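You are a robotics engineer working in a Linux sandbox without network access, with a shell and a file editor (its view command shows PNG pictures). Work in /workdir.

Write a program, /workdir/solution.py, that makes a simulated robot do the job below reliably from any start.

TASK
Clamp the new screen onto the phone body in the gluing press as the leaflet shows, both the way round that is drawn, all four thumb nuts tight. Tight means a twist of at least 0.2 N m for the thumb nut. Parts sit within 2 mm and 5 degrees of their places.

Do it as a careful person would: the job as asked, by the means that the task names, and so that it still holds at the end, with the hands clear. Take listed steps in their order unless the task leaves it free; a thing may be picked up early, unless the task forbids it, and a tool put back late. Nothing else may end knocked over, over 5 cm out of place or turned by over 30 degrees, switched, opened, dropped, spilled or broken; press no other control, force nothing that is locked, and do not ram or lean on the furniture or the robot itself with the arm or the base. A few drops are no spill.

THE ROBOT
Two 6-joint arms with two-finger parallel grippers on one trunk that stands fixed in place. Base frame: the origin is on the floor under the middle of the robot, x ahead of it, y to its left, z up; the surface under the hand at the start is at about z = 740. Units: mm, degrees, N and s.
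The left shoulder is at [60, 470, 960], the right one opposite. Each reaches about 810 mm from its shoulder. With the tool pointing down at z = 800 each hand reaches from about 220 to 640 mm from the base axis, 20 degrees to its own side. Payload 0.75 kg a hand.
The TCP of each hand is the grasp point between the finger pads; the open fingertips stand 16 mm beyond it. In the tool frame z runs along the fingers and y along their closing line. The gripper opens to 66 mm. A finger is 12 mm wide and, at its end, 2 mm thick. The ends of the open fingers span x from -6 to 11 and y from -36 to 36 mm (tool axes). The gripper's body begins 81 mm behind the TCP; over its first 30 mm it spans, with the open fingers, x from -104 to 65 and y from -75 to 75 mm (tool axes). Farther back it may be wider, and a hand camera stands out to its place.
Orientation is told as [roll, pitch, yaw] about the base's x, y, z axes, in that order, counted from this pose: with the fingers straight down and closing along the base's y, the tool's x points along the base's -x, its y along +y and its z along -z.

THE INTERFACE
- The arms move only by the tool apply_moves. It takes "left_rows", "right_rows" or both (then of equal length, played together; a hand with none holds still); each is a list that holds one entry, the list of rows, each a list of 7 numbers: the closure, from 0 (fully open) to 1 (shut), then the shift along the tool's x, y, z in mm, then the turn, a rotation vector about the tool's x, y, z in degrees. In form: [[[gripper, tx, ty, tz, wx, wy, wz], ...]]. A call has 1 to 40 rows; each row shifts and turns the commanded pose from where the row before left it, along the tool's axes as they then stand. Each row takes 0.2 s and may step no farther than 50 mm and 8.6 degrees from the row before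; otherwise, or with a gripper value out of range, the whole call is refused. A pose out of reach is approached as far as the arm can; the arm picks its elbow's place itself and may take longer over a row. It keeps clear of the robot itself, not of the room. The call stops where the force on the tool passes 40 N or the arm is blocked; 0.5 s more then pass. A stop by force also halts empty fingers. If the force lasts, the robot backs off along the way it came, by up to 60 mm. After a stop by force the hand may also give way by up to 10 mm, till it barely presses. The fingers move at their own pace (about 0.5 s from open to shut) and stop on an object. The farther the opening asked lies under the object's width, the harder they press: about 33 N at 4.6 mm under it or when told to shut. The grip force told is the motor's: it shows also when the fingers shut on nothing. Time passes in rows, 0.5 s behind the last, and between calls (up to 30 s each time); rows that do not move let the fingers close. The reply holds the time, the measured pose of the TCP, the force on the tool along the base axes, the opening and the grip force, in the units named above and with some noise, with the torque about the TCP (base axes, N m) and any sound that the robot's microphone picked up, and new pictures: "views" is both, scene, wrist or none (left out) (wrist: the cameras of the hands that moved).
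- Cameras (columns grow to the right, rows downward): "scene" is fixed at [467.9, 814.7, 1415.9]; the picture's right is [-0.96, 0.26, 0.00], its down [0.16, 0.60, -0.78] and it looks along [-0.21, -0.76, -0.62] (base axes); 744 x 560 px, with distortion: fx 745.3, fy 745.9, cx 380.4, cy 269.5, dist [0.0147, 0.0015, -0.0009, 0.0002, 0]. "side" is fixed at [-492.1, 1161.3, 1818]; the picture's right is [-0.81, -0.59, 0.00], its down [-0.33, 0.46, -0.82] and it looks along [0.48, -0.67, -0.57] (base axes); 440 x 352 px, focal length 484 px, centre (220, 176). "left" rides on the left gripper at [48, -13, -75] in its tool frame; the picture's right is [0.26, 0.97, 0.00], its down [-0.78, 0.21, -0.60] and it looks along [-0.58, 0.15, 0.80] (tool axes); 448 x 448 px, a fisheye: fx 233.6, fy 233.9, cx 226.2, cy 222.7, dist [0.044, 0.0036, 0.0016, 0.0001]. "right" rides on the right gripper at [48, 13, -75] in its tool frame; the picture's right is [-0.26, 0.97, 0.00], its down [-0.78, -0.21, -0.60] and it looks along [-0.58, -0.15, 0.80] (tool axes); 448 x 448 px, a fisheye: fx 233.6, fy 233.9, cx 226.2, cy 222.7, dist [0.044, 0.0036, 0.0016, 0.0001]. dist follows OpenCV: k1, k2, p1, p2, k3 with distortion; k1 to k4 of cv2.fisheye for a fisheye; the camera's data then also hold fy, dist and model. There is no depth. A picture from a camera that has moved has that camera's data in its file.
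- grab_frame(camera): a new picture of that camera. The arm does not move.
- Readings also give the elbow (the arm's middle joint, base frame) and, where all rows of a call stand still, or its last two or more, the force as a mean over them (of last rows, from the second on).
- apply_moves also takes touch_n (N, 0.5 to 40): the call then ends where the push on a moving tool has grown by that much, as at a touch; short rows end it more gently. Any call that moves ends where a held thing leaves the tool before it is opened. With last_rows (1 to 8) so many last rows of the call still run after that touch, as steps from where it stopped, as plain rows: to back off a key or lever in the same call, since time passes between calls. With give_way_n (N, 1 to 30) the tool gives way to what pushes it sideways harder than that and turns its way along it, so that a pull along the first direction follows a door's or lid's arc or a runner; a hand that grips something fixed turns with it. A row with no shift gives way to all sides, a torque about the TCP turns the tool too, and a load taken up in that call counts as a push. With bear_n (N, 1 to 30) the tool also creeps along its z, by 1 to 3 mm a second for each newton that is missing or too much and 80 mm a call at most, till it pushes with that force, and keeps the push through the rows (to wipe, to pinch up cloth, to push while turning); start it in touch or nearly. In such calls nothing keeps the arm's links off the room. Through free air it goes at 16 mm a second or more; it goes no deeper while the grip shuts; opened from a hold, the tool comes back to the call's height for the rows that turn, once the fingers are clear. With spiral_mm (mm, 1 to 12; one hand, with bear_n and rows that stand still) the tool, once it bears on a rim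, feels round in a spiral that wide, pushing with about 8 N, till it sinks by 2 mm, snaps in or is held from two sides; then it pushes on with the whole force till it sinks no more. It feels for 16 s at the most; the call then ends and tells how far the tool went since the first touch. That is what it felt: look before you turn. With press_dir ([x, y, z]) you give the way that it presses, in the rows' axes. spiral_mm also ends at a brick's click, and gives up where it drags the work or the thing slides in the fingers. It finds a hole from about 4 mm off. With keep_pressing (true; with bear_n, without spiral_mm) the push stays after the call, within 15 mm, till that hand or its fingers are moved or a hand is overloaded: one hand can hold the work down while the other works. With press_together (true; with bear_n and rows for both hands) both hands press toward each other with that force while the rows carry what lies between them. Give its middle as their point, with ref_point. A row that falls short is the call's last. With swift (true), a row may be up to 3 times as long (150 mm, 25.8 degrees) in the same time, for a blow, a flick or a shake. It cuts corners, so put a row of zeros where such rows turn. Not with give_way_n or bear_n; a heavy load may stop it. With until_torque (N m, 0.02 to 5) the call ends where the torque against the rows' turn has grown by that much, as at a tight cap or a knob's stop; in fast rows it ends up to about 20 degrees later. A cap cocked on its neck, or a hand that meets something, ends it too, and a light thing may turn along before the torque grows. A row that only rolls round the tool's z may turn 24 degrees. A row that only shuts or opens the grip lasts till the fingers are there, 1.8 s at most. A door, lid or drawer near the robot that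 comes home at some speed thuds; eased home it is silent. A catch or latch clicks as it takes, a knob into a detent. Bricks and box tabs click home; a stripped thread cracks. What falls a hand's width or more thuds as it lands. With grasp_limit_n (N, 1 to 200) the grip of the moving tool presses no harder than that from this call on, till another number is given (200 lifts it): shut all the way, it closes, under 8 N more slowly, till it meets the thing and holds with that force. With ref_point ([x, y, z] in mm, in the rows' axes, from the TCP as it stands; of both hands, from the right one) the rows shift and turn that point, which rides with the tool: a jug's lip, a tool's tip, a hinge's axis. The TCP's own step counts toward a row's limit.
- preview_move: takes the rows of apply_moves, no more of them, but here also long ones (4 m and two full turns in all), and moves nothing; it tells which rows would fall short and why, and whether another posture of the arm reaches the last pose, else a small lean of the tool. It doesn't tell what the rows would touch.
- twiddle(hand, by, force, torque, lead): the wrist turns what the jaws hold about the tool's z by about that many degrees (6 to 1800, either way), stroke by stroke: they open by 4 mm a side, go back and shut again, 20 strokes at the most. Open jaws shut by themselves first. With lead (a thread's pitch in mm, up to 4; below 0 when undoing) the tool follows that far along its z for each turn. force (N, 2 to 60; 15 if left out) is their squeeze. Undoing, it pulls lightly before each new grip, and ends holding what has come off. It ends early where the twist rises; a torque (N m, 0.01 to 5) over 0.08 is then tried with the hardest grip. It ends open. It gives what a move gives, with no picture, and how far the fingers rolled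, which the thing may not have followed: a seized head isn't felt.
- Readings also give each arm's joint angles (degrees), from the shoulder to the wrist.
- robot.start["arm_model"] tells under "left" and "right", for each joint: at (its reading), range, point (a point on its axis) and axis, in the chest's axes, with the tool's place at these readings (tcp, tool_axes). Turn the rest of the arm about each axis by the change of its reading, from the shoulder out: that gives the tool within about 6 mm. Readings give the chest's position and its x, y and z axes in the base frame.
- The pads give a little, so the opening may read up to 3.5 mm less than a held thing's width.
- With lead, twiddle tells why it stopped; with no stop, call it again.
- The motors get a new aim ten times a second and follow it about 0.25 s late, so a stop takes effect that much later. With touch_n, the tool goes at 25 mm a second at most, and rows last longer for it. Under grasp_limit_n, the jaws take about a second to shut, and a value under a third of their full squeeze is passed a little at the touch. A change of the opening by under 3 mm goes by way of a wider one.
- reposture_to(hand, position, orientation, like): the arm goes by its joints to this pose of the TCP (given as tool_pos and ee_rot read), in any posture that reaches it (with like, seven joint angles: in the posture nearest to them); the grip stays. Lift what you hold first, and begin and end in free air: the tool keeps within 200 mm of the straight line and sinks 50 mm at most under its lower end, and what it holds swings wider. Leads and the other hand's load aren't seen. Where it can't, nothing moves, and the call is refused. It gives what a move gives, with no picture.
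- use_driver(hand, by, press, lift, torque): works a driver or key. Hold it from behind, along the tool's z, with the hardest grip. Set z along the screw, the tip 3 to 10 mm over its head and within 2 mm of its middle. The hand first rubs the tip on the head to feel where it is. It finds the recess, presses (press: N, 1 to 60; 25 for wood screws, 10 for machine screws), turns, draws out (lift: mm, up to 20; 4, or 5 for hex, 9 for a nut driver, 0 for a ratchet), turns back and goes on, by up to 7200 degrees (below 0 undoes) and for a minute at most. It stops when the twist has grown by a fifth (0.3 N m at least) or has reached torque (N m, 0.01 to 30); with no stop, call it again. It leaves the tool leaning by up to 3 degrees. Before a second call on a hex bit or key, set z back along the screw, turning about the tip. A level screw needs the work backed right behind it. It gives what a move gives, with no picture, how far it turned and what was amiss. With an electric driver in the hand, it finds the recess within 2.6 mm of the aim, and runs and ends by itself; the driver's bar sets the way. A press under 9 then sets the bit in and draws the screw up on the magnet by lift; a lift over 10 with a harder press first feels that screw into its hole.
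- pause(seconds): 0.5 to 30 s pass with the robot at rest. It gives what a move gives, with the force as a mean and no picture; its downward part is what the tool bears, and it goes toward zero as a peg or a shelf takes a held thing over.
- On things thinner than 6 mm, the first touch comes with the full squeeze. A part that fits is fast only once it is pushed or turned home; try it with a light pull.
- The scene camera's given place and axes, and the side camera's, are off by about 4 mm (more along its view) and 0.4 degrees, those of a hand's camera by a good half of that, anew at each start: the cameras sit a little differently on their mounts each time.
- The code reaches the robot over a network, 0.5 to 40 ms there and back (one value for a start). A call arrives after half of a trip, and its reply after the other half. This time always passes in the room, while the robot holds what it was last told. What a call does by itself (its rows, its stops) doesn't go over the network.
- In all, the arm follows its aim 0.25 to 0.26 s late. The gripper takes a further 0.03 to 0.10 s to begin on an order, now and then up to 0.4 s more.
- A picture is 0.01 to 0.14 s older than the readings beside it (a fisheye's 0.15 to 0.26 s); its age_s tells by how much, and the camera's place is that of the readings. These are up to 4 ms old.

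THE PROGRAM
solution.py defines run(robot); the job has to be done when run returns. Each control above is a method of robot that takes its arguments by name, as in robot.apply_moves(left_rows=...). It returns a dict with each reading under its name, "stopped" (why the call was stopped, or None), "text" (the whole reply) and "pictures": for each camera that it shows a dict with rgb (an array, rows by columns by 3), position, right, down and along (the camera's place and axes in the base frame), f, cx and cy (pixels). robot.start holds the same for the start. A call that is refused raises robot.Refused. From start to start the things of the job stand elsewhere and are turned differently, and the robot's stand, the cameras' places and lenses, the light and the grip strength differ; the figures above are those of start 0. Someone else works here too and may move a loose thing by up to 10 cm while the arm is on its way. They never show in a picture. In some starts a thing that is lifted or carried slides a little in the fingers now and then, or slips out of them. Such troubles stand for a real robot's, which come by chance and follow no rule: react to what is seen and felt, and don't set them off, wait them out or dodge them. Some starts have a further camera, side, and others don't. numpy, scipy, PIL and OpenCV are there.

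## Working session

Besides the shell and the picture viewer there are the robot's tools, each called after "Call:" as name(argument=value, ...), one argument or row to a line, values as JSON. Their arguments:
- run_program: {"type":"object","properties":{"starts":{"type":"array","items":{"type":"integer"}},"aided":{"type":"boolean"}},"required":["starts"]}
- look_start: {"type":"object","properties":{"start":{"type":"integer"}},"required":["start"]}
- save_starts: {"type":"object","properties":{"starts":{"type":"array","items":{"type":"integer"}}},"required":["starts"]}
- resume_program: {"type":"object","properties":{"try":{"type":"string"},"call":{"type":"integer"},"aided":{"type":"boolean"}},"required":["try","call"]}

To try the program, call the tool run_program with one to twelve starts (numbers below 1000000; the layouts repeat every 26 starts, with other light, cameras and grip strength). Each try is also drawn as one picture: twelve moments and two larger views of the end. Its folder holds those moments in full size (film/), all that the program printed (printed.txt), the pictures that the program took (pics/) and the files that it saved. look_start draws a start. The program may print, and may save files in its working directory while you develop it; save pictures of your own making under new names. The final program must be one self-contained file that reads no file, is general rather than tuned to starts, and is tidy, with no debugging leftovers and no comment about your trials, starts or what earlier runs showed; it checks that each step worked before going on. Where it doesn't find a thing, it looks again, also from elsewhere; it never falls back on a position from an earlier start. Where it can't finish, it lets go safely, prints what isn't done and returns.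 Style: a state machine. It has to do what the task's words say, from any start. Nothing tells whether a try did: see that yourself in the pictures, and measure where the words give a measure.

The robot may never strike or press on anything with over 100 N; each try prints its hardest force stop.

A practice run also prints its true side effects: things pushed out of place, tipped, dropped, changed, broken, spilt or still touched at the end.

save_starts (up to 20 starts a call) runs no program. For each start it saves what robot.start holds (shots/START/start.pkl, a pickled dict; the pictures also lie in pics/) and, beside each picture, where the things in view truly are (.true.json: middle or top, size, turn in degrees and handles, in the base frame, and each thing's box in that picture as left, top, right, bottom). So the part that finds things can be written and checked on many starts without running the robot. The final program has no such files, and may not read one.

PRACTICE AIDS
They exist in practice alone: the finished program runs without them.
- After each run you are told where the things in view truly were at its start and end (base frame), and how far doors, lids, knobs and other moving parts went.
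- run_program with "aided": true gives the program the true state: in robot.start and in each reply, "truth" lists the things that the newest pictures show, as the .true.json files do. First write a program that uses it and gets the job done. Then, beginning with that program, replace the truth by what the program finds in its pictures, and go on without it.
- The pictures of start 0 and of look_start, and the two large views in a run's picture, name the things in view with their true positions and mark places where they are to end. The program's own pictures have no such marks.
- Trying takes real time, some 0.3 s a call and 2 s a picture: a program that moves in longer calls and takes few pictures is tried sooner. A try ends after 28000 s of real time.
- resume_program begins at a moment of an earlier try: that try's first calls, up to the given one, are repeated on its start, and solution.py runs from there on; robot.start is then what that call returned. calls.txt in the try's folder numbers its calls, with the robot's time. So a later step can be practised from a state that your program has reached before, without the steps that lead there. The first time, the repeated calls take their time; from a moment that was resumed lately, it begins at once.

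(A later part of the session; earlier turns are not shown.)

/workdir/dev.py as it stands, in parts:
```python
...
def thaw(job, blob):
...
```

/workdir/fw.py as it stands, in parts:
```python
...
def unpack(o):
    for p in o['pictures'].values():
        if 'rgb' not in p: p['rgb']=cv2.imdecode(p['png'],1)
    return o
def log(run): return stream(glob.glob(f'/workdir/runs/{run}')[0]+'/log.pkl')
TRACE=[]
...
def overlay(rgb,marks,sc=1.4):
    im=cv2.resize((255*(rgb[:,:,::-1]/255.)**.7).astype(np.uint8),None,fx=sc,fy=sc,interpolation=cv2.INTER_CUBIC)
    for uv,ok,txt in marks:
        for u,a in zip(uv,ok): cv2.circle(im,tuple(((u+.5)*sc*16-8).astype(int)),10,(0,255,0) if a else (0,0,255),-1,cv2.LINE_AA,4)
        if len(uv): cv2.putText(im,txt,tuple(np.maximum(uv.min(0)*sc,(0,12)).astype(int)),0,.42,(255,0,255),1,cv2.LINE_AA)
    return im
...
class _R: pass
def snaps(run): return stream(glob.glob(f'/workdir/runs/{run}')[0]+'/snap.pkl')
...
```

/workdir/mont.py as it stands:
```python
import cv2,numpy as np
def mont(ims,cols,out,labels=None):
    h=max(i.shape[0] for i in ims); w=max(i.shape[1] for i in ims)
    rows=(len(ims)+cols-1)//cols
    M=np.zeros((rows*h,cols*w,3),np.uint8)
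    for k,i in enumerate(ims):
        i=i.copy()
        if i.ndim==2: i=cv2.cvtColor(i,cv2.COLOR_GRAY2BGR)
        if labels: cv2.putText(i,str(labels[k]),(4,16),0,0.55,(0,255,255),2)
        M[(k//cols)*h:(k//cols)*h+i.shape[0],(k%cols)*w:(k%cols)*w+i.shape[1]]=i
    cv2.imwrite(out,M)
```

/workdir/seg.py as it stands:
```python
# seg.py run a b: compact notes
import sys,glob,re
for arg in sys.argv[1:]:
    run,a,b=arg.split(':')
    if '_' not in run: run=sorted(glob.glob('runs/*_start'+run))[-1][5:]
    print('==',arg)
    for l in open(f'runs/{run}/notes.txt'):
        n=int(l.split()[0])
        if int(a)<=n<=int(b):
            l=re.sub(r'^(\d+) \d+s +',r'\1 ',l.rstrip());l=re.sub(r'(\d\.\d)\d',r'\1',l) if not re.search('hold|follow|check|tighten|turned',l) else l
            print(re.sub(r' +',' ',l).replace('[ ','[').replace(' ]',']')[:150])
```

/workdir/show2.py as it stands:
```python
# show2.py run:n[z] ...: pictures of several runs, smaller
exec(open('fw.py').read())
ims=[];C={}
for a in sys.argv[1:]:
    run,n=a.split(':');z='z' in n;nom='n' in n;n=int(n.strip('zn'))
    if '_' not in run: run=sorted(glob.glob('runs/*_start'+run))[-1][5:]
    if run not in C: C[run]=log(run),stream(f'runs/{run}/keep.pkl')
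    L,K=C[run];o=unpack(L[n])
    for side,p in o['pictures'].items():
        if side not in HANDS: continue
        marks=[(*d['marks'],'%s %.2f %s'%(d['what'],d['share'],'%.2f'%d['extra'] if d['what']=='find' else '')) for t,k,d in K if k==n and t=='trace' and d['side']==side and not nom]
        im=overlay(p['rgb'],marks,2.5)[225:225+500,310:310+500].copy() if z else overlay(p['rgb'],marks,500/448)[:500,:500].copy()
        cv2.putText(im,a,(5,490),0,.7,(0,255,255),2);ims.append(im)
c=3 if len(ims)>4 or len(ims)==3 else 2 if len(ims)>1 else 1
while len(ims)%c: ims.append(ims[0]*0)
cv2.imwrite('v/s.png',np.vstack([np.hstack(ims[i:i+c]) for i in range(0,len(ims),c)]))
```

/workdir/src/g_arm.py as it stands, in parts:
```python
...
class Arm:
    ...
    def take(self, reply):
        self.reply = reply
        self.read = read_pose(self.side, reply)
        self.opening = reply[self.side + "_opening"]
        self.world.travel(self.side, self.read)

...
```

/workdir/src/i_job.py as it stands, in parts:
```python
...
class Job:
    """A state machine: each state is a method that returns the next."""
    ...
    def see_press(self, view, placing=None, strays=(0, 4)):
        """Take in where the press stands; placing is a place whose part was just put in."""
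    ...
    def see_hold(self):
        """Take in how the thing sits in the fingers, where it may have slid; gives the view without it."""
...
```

```bash
cd /workdir && cat > t68.py <<'EOF'
exec(open('fw.py').read())
BSTEP=1;ims=[]
for run,n in (('018_start0',202),('018_start4',234),('018_start20',212),('018_start3',227),('018_start2',129),('018_start16',192)):
    L=log(run);S=[s for s in snaps(run) if s[1]=='insert' and s[0]>=n-12][0]
    r=_R();r.start=unpack(L[0]);J=Job(r);thaw(J,S[2]);c=0
    for k in range(S[0]+1,S[0]+9):
        o=unpack(L[k]);J.arm.take(o)
        if J.arm.side in o['pictures']:
            TRACE.clear();J.see_press(J.see_hold());c+=1
            if c==2: break
    im=overlay(o['pictures'][J.arm.side]['rgb'],[(*TRACE[1][5],'%.2f'%TRACE[1][2])],2.5)
    ims.append(np.vstack([im[:260,300:1000],im[500:740,150:850]]))
cv2.imwrite('v/s.png',np.vstack([np.hstack(ims[i:i+2]) for i in (0,2,4)]))
EOF
python t68.py
```

```text
(no output)
```

View /workdir/v/s.png

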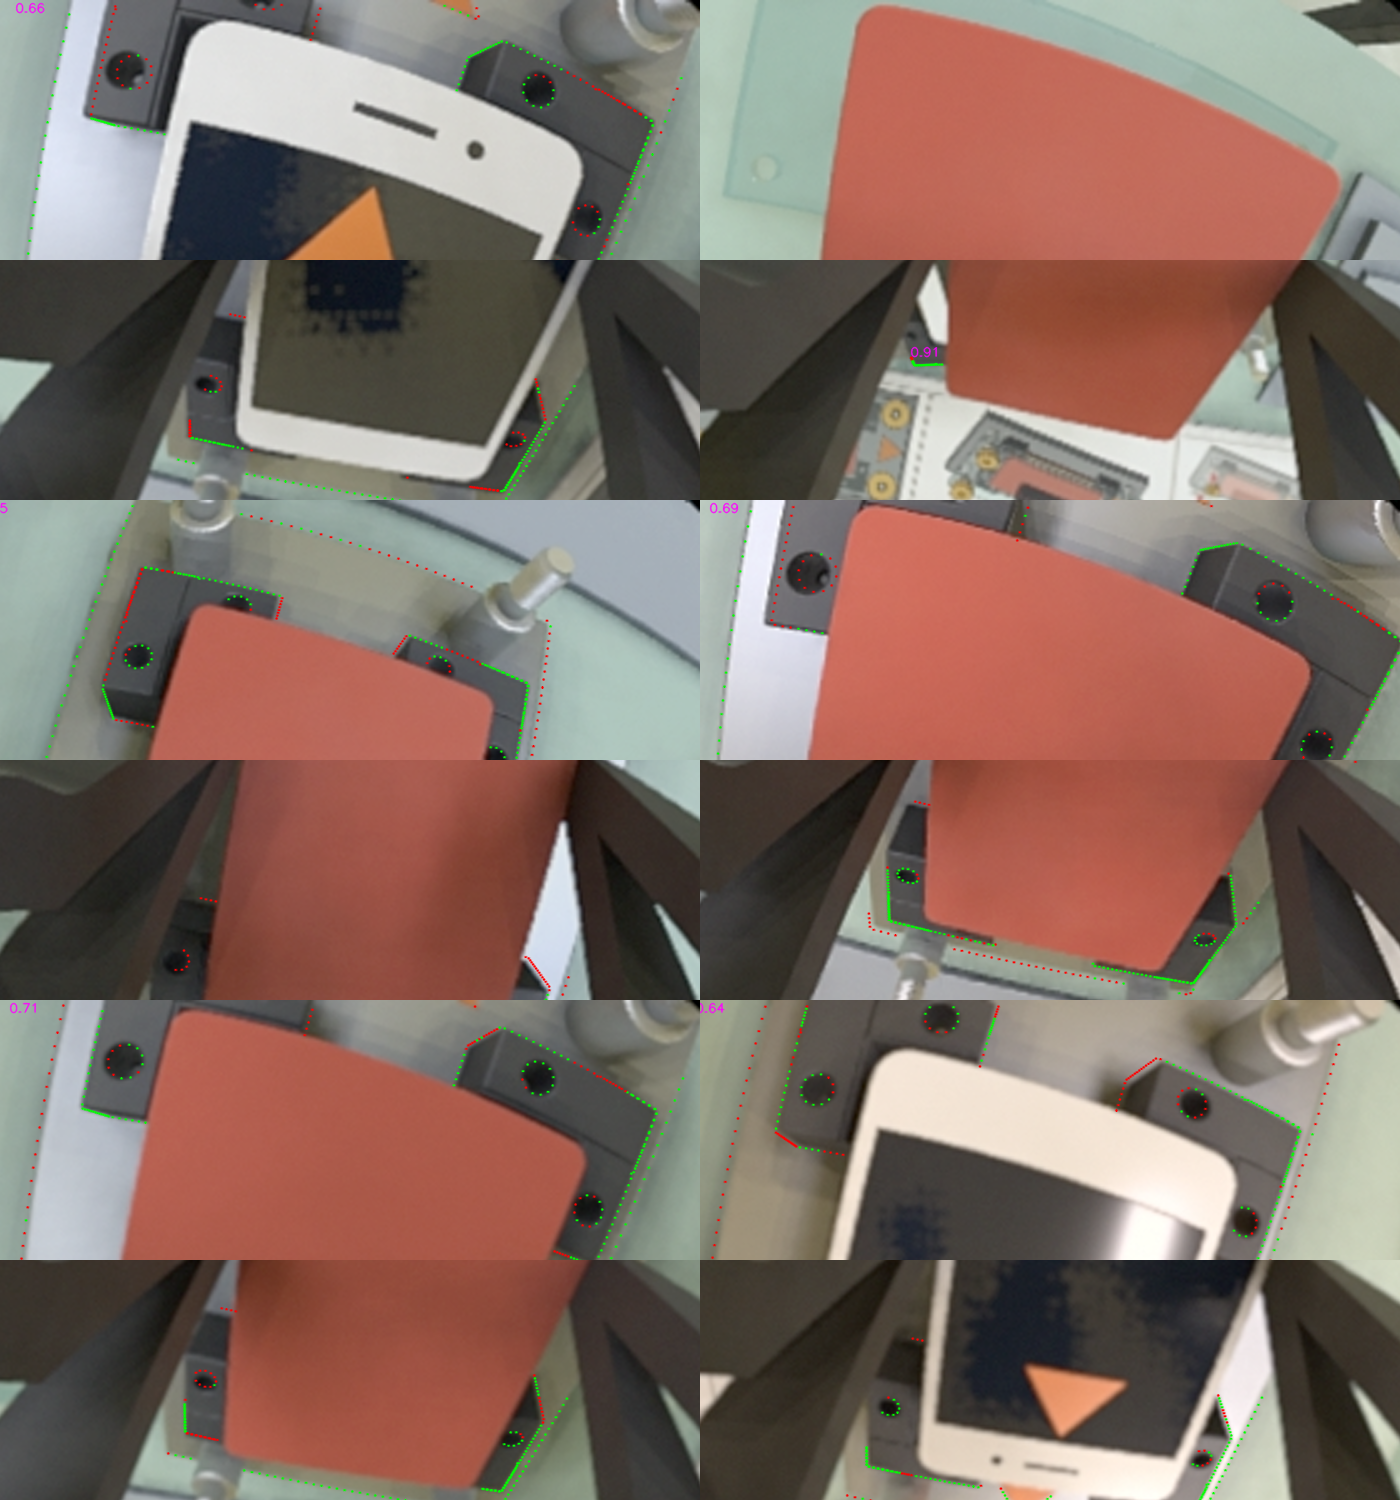

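```bash
cd /workdir && python seg.py 24:312:386 | grep -v "aim [1-9]" | cut -c1-110
```

```text
== 24:312:386
312 found off by [3.0 4.6 3.0] lean 0
312 plan washer [484.2 -115.4 754.5] right cost 2.8 lean 14 width 20 place [92. 34.3]
312 STATE grasp
313 follow washer 0.96 46 [0.16 0.19 -0.1 -0.09 0.01 -0.01]
314 aim 0 [2.0 2.4 0. 0.6 -0.6 0.2] height 9.1
315 lower: left 9.0 pushed 0.0 [-1.5 -1.7]
316 lower: left 5.5 pushed 0.0 [-1.8 -1.8]
317 lower: left 1.4 pushed 0.0 [-0.6 -1.0]
318 lower: left -1.8 pushed 0.0 [-0.2 -0.5]
319 gripped 18.3 [-0.2 -0.5 1.7 0.0 -0.2 0.0]
320 hold washer 1.00 48 [0.02 -0.19 0.7 0.02 0.85 0.06]
320 overhang 3.9
320 STATE insert
321 hold washer 0.94 46 [-0.24 -0.02 0.21 -0.55 -0.05 -0.14]
321 follow press 0.80 143 [-0.01 0.54 0.49 0.01 0.04 -0.01]
322 hold washer 0.90 44 [-0.19 -0.03 0.23 -0.23 0.12 -0.05]
322 follow press 0.78 104 [0.08 -0.73 -0.01 0.06 0.09 0.06]
322 aim 0 [2.0 2.8 0. 1.3 -0.5 0.2] height 5.0
326 lower: left 3.4 pushed 0.0 [-1.9 -0.5]
327 lower: left 2.8 pushed 2.3 [-2.2 -1.0]
328 lower: left 1.2 pushed 3.8 [-1.7 -1.6]
329 lower: left 0.7 pushed 7.2 [-1.7 -1.7]
329 lower: left 6.0 pushed 0.0 [-1.7 -1.7]
330 lower: left 5.5 pushed 3.5 [-1.4 -1.7]
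331 lower: left 2.4 pushed 0.0 [-1.0 -1.5]
332 lower: left 2.4 pushed 2.0 [-1.1 -1.6]
333 lower: left 2.4 pushed 5.0 [-1.0 -1.4]
334 lower: left 2.3 pushed 8.9 [-1.0 -1.4]
334 seated [-1.0 -1.4 -4.6 0.1 -0.1 -0.1]
337 STATE check
337 follow press 0.79 130 [0.08 0.22 0.18 -0.16 -0.05 0.05]
337 check washer 0.12 4 [-0.13 0.33 4.95 -0.11 -0.08 -0.]
338 follow press 0.89 294 [0.48 -0.05 -0.67 -0.08 -0.22 -0.]
338 follow press 0.90 298 [0.05 -0. -0.12 -0.02 -0.03 -0.]
338 check washer 0.16 5 [-0.17 0.19 3.56 -0.1 -0.12 0.]
339 follow press 0.84 151 [-0.43 -1.75 0.35 -0.24 0.14 0.06]
339 follow press 0.86 153 [-0.11 -0.13 0. -0.02 0.05 -0.03]
339 check washer 0.18 6 [-0.53 -0.14 3.93 -0.1 -0.18 -0.]
339 STATE seek
340 follow press 0.85 243 [0.51 0.19 -0. 0.13 -0.04 0.06]
341 follow press 0.81 236 [-0.08 0.01 -0.05 0.03 0.03 0.02]
342 follow press 0.87 159 [0.87 -0.98 -0.93 -0.13 -0.14 0.04]
342 STATE choose
342 plan washer [348.5 -118.6 750.5] right cost 3.0 lean 14 width 20 place [92. 34.3]
342 STATE approach
343 found off by [5.1 5.1 3.5] lean 0
343 plan washer [353.6 -113.5 754.0] right cost 3.0 lean 14 width 20 place [92. 34.3]
343 STATE grasp
344 follow washer 1.00 48 [0.34 0.34 0.39 -0.19 0.2 -0.02]
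345 aim 0 [1.5 1.1 0. 0.6 -0.6 -0.1] height 9.2
347 lower: left 7.6 pushed 0.0 [-2.6 -1.8]
348 lower: left 3.9 pushed 0.0 [-1.9 -0.8]
349 lower: left 0.5 pushed 0.0 [-0.9 0.1]
350 gripped 18.3 [-0.9 0.1 -0.4 0.2 -0.0 0.0]
351 hold washer 0.90 45 [0.29 1.21 2.02 3.73 1.12 0.49]
351 overhang 2.9
351 STATE insert
351 STATE lay_down
353 aim 0 [1.2 2.2 0. 0.6 -0.3 -0.1] height 7.3
354 lower: left 13.5 pushed 0.0 [-1.3 -0.9]
355 lower: left 11.8 pushed 2.3 [-1.9 -2.0]
356 lower: left 11.8 pushed 6.3 [-2.0 -2.0]
356 laid at [-2.0 -2.0 -3.8 -0.3 0.2 0.0]
359 plan washer [276.7 23.6 743.2] left cost 0.0 lean 0 width 20 place [-92. 34.3]
359 STATE approach
361 found off by [0.9 -4.7 -1.0] lean 0
361 plan washer [277.7 18.8 742.2] left cost 0.0 lean 0 width 20 place [-92. 34.3]
361 STATE grasp
362 follow washer 1.00 48 [-0.15 -0.39 -0.31 0.05 -0.05 0.02]
363 aim 0 [1.2 -3.9 0. -1.2 -0.5 -0.1] height 6.9
364 lower: left 6.8 pushed 0.0 [-1.7 3.5]
365 lower: left 1.4 pushed 0.0 [-0.7 0.8]
366 lower: left 1.4 pushed 2.0 [-0.6 0.8]
367 lower: left 1.4 pushed 5.0 [-0.8 0.9]
368 gripped 18.9 [-0.8 0.9 0.6 -0.1 -0.1 0.2]
369 hold washer 0.88 45 [0.13 -0.36 -0.52 0.45 1.26 0.]
369 overhang 0.7
369 STATE insert
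370 hold washer 0.79 41 [0.13 -0.02 -0.2 0.62 -0.11 0.01]
370 follow press 0.84 232 [0.05 -0.17 -0.26 -0.23 0.2 0.35]
371 hold washer 0.81 42 [0.06 -0.01 -0.06 0.33 -1.31 0.03]
371 follow press 0.86 195 [0. -0.12 0.04 -0.03 0.06 0.06]
371 aim 0 [2.6 -1.1 0. -1.4 0.0 -0.0] height 9.0
373 lower: left 10.1 pushed 0.0 [-2.5 0.0]
374 lower: left 5.5 pushed 0.0 [-2.5 -0.6]
375 lower: left 5.1 pushed 3.6 [-3.3 -0.2]
376 lower: left 3.3 pushed 5.8 [-3.4 0.1]
377 lower: left 2.5 pushed 9.0 [-3.1 0.1]
378 feel [0.8 -0.7 1.8 -0.2 -1.2 1.2]
379 lower: left -2.1 pushed 0.0 [0.8 -0.5]
380 lower: left 6.8 pushed 0.0 [0.5 -0.4]
381 lower: left 3.7 pushed 0.0 [0.4 -0.5]
382 lower: left 3.1 pushed 2.6 [0.6 -0.5]
383 lower: left 3.0 pushed 5.7 [0.5 -0.5]
383 seated [0.5 -0.5 -1.4 -0.1 -0.4 -0.2]
386 STATE check
386 follow press 0.83 239 [0.1 0.16 0.05 -0.11 0.11 0.02]
386 check washer 0.92 35 [-0.14 -1.14 0.61 0.68 -0.11 0.]
386 STATE choose
386 STATE survey
```

```bash
cd /workdir && python show2.py 24:337z 24:338zn 24:339zn 24:342z 24:384z 24:386z
```

```text
(no output)
```

View /workdir/v/s.png

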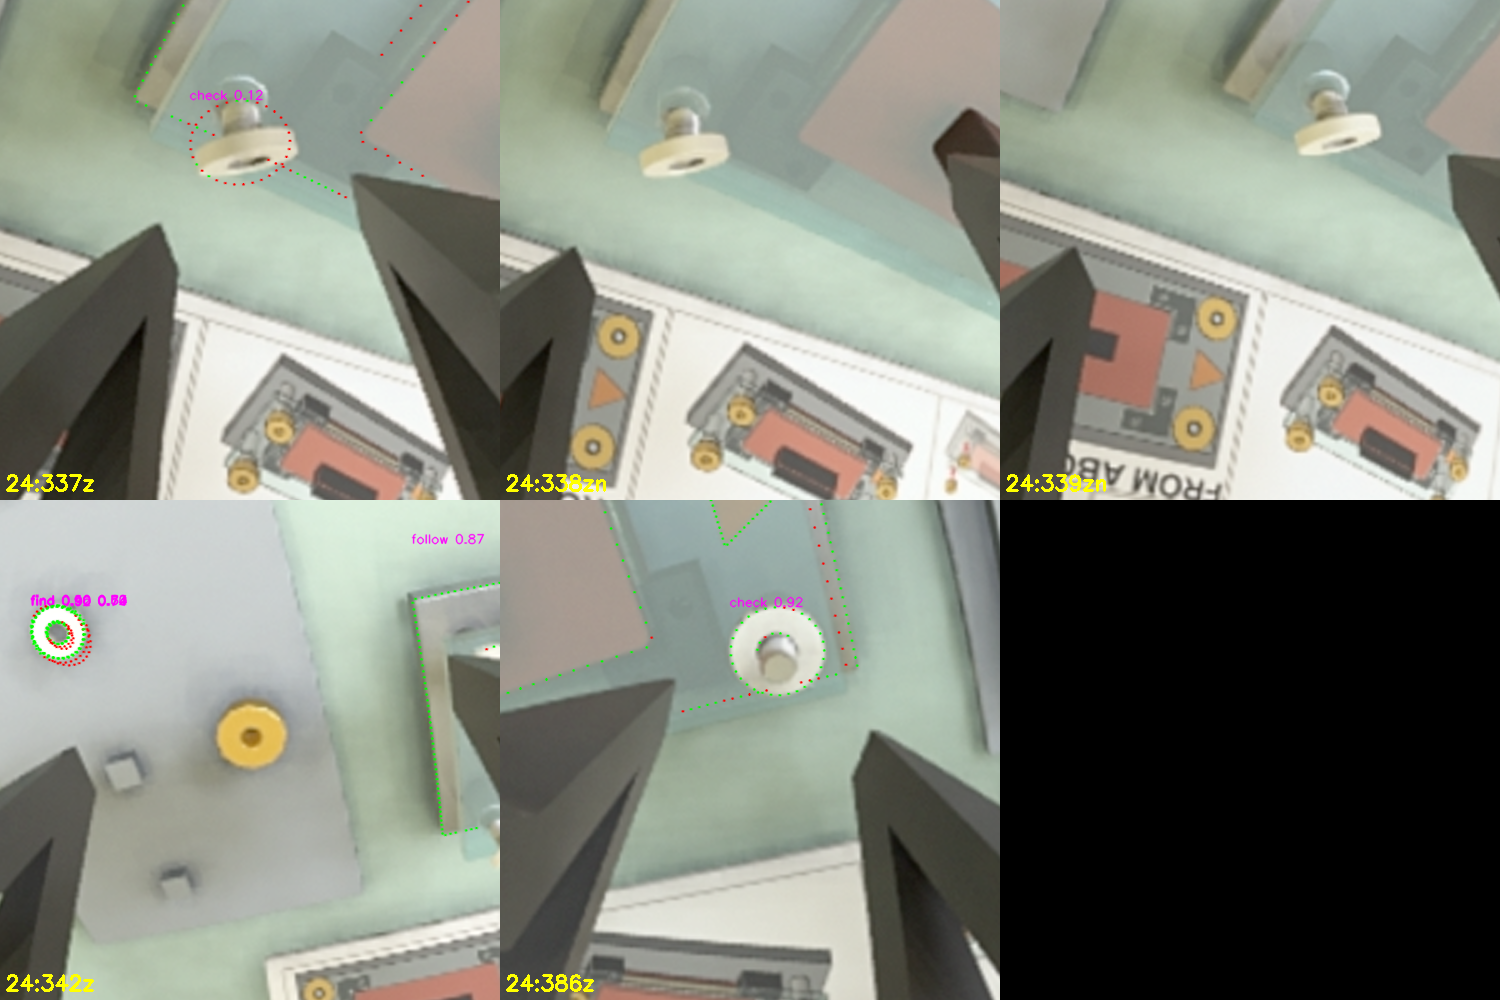

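```bash
cd /workdir; ls; wc -l src/*; cat build.sh; cat subs.py
```

```text
build.sh
cam.py
dev.py
exp.py
exp_body.py
exp_ik.py
exp_nut.py
fit5.pkl
fit6.pkl
fw.py
glass.pkl
glass2.pkl
holdw.pkl
lib
mkres.py
mont.py
pics
plot.py
replay.py
res.py
runs
seg.py
shots
show.py
show2.py
solution.py
src
st.py
start0
subs.py
t1.py
t10.py
t11.py
t12.py
t13.py
t14.py
t15.py
t16.py
t17.py
t18.py
t19.py
t2.py
t20.py
t21.py
t22.py
t23.py
t24.py
t25.py
t26.py
t27.py
t28.py
t29.py
t3.py
t30.py
t31.py
t32.py
t33.py
t34.py
t35.py
t36.py
t37.py
t38.py
t39.py
t4.py
t40.py
t41.py
t42.py
t43.py
t44.py
t45.py
t46.py
t47.py
t48.py
t49.py
t5.py
t50.py
t51.py
t52.py
t53.py
t54.py
t55.py
t56.py
t57.py
t58.py
t59.py
t6.py
t60.py
t61.py
t62.py
t63.py
t64.py
t65.py
t66.py
t67.py
t68.py
t7.py
t8.py
t9.py
v
w17.pkl
z.py
  205 src/a_geometry.py
  206 src/b_view.py
   92 src/c_shapes.py
   93 src/d_world.py
  159 src/e_kinds.py
  257 src/f_find.py
  201 src/g_arm.py
  125 src/h_plan.py
  566 src/i_job.py
 1904 total
#!/bin/bash
# build.sh [experiment files]: dev build; build.sh final: strips dev lines
cd /workdir
if [ "$1" = final ]; then cat src/[a-z]_*.py | grep -v '# DEV' > solution.py
else (cat src/[a-z]_*.py; echo; echo "_ALL_STEPS = STEPS"; [ -n "$1" ] && cat "$@"; cat dev.py) > solution.py; fi
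python -m pyflakes solution.py 2>/dev/null; python -c "import ast;ast.parse(open('solution.py').read())"
def sub(path, *pairs):
    path='/workdir/src/'+path
    s=open(path).read()
    for a,b in pairs:
        assert s.count(a)==1,(path,s.count(a),a)
        s=s.replace(a,b)
    open(path,'w').write(s)
```

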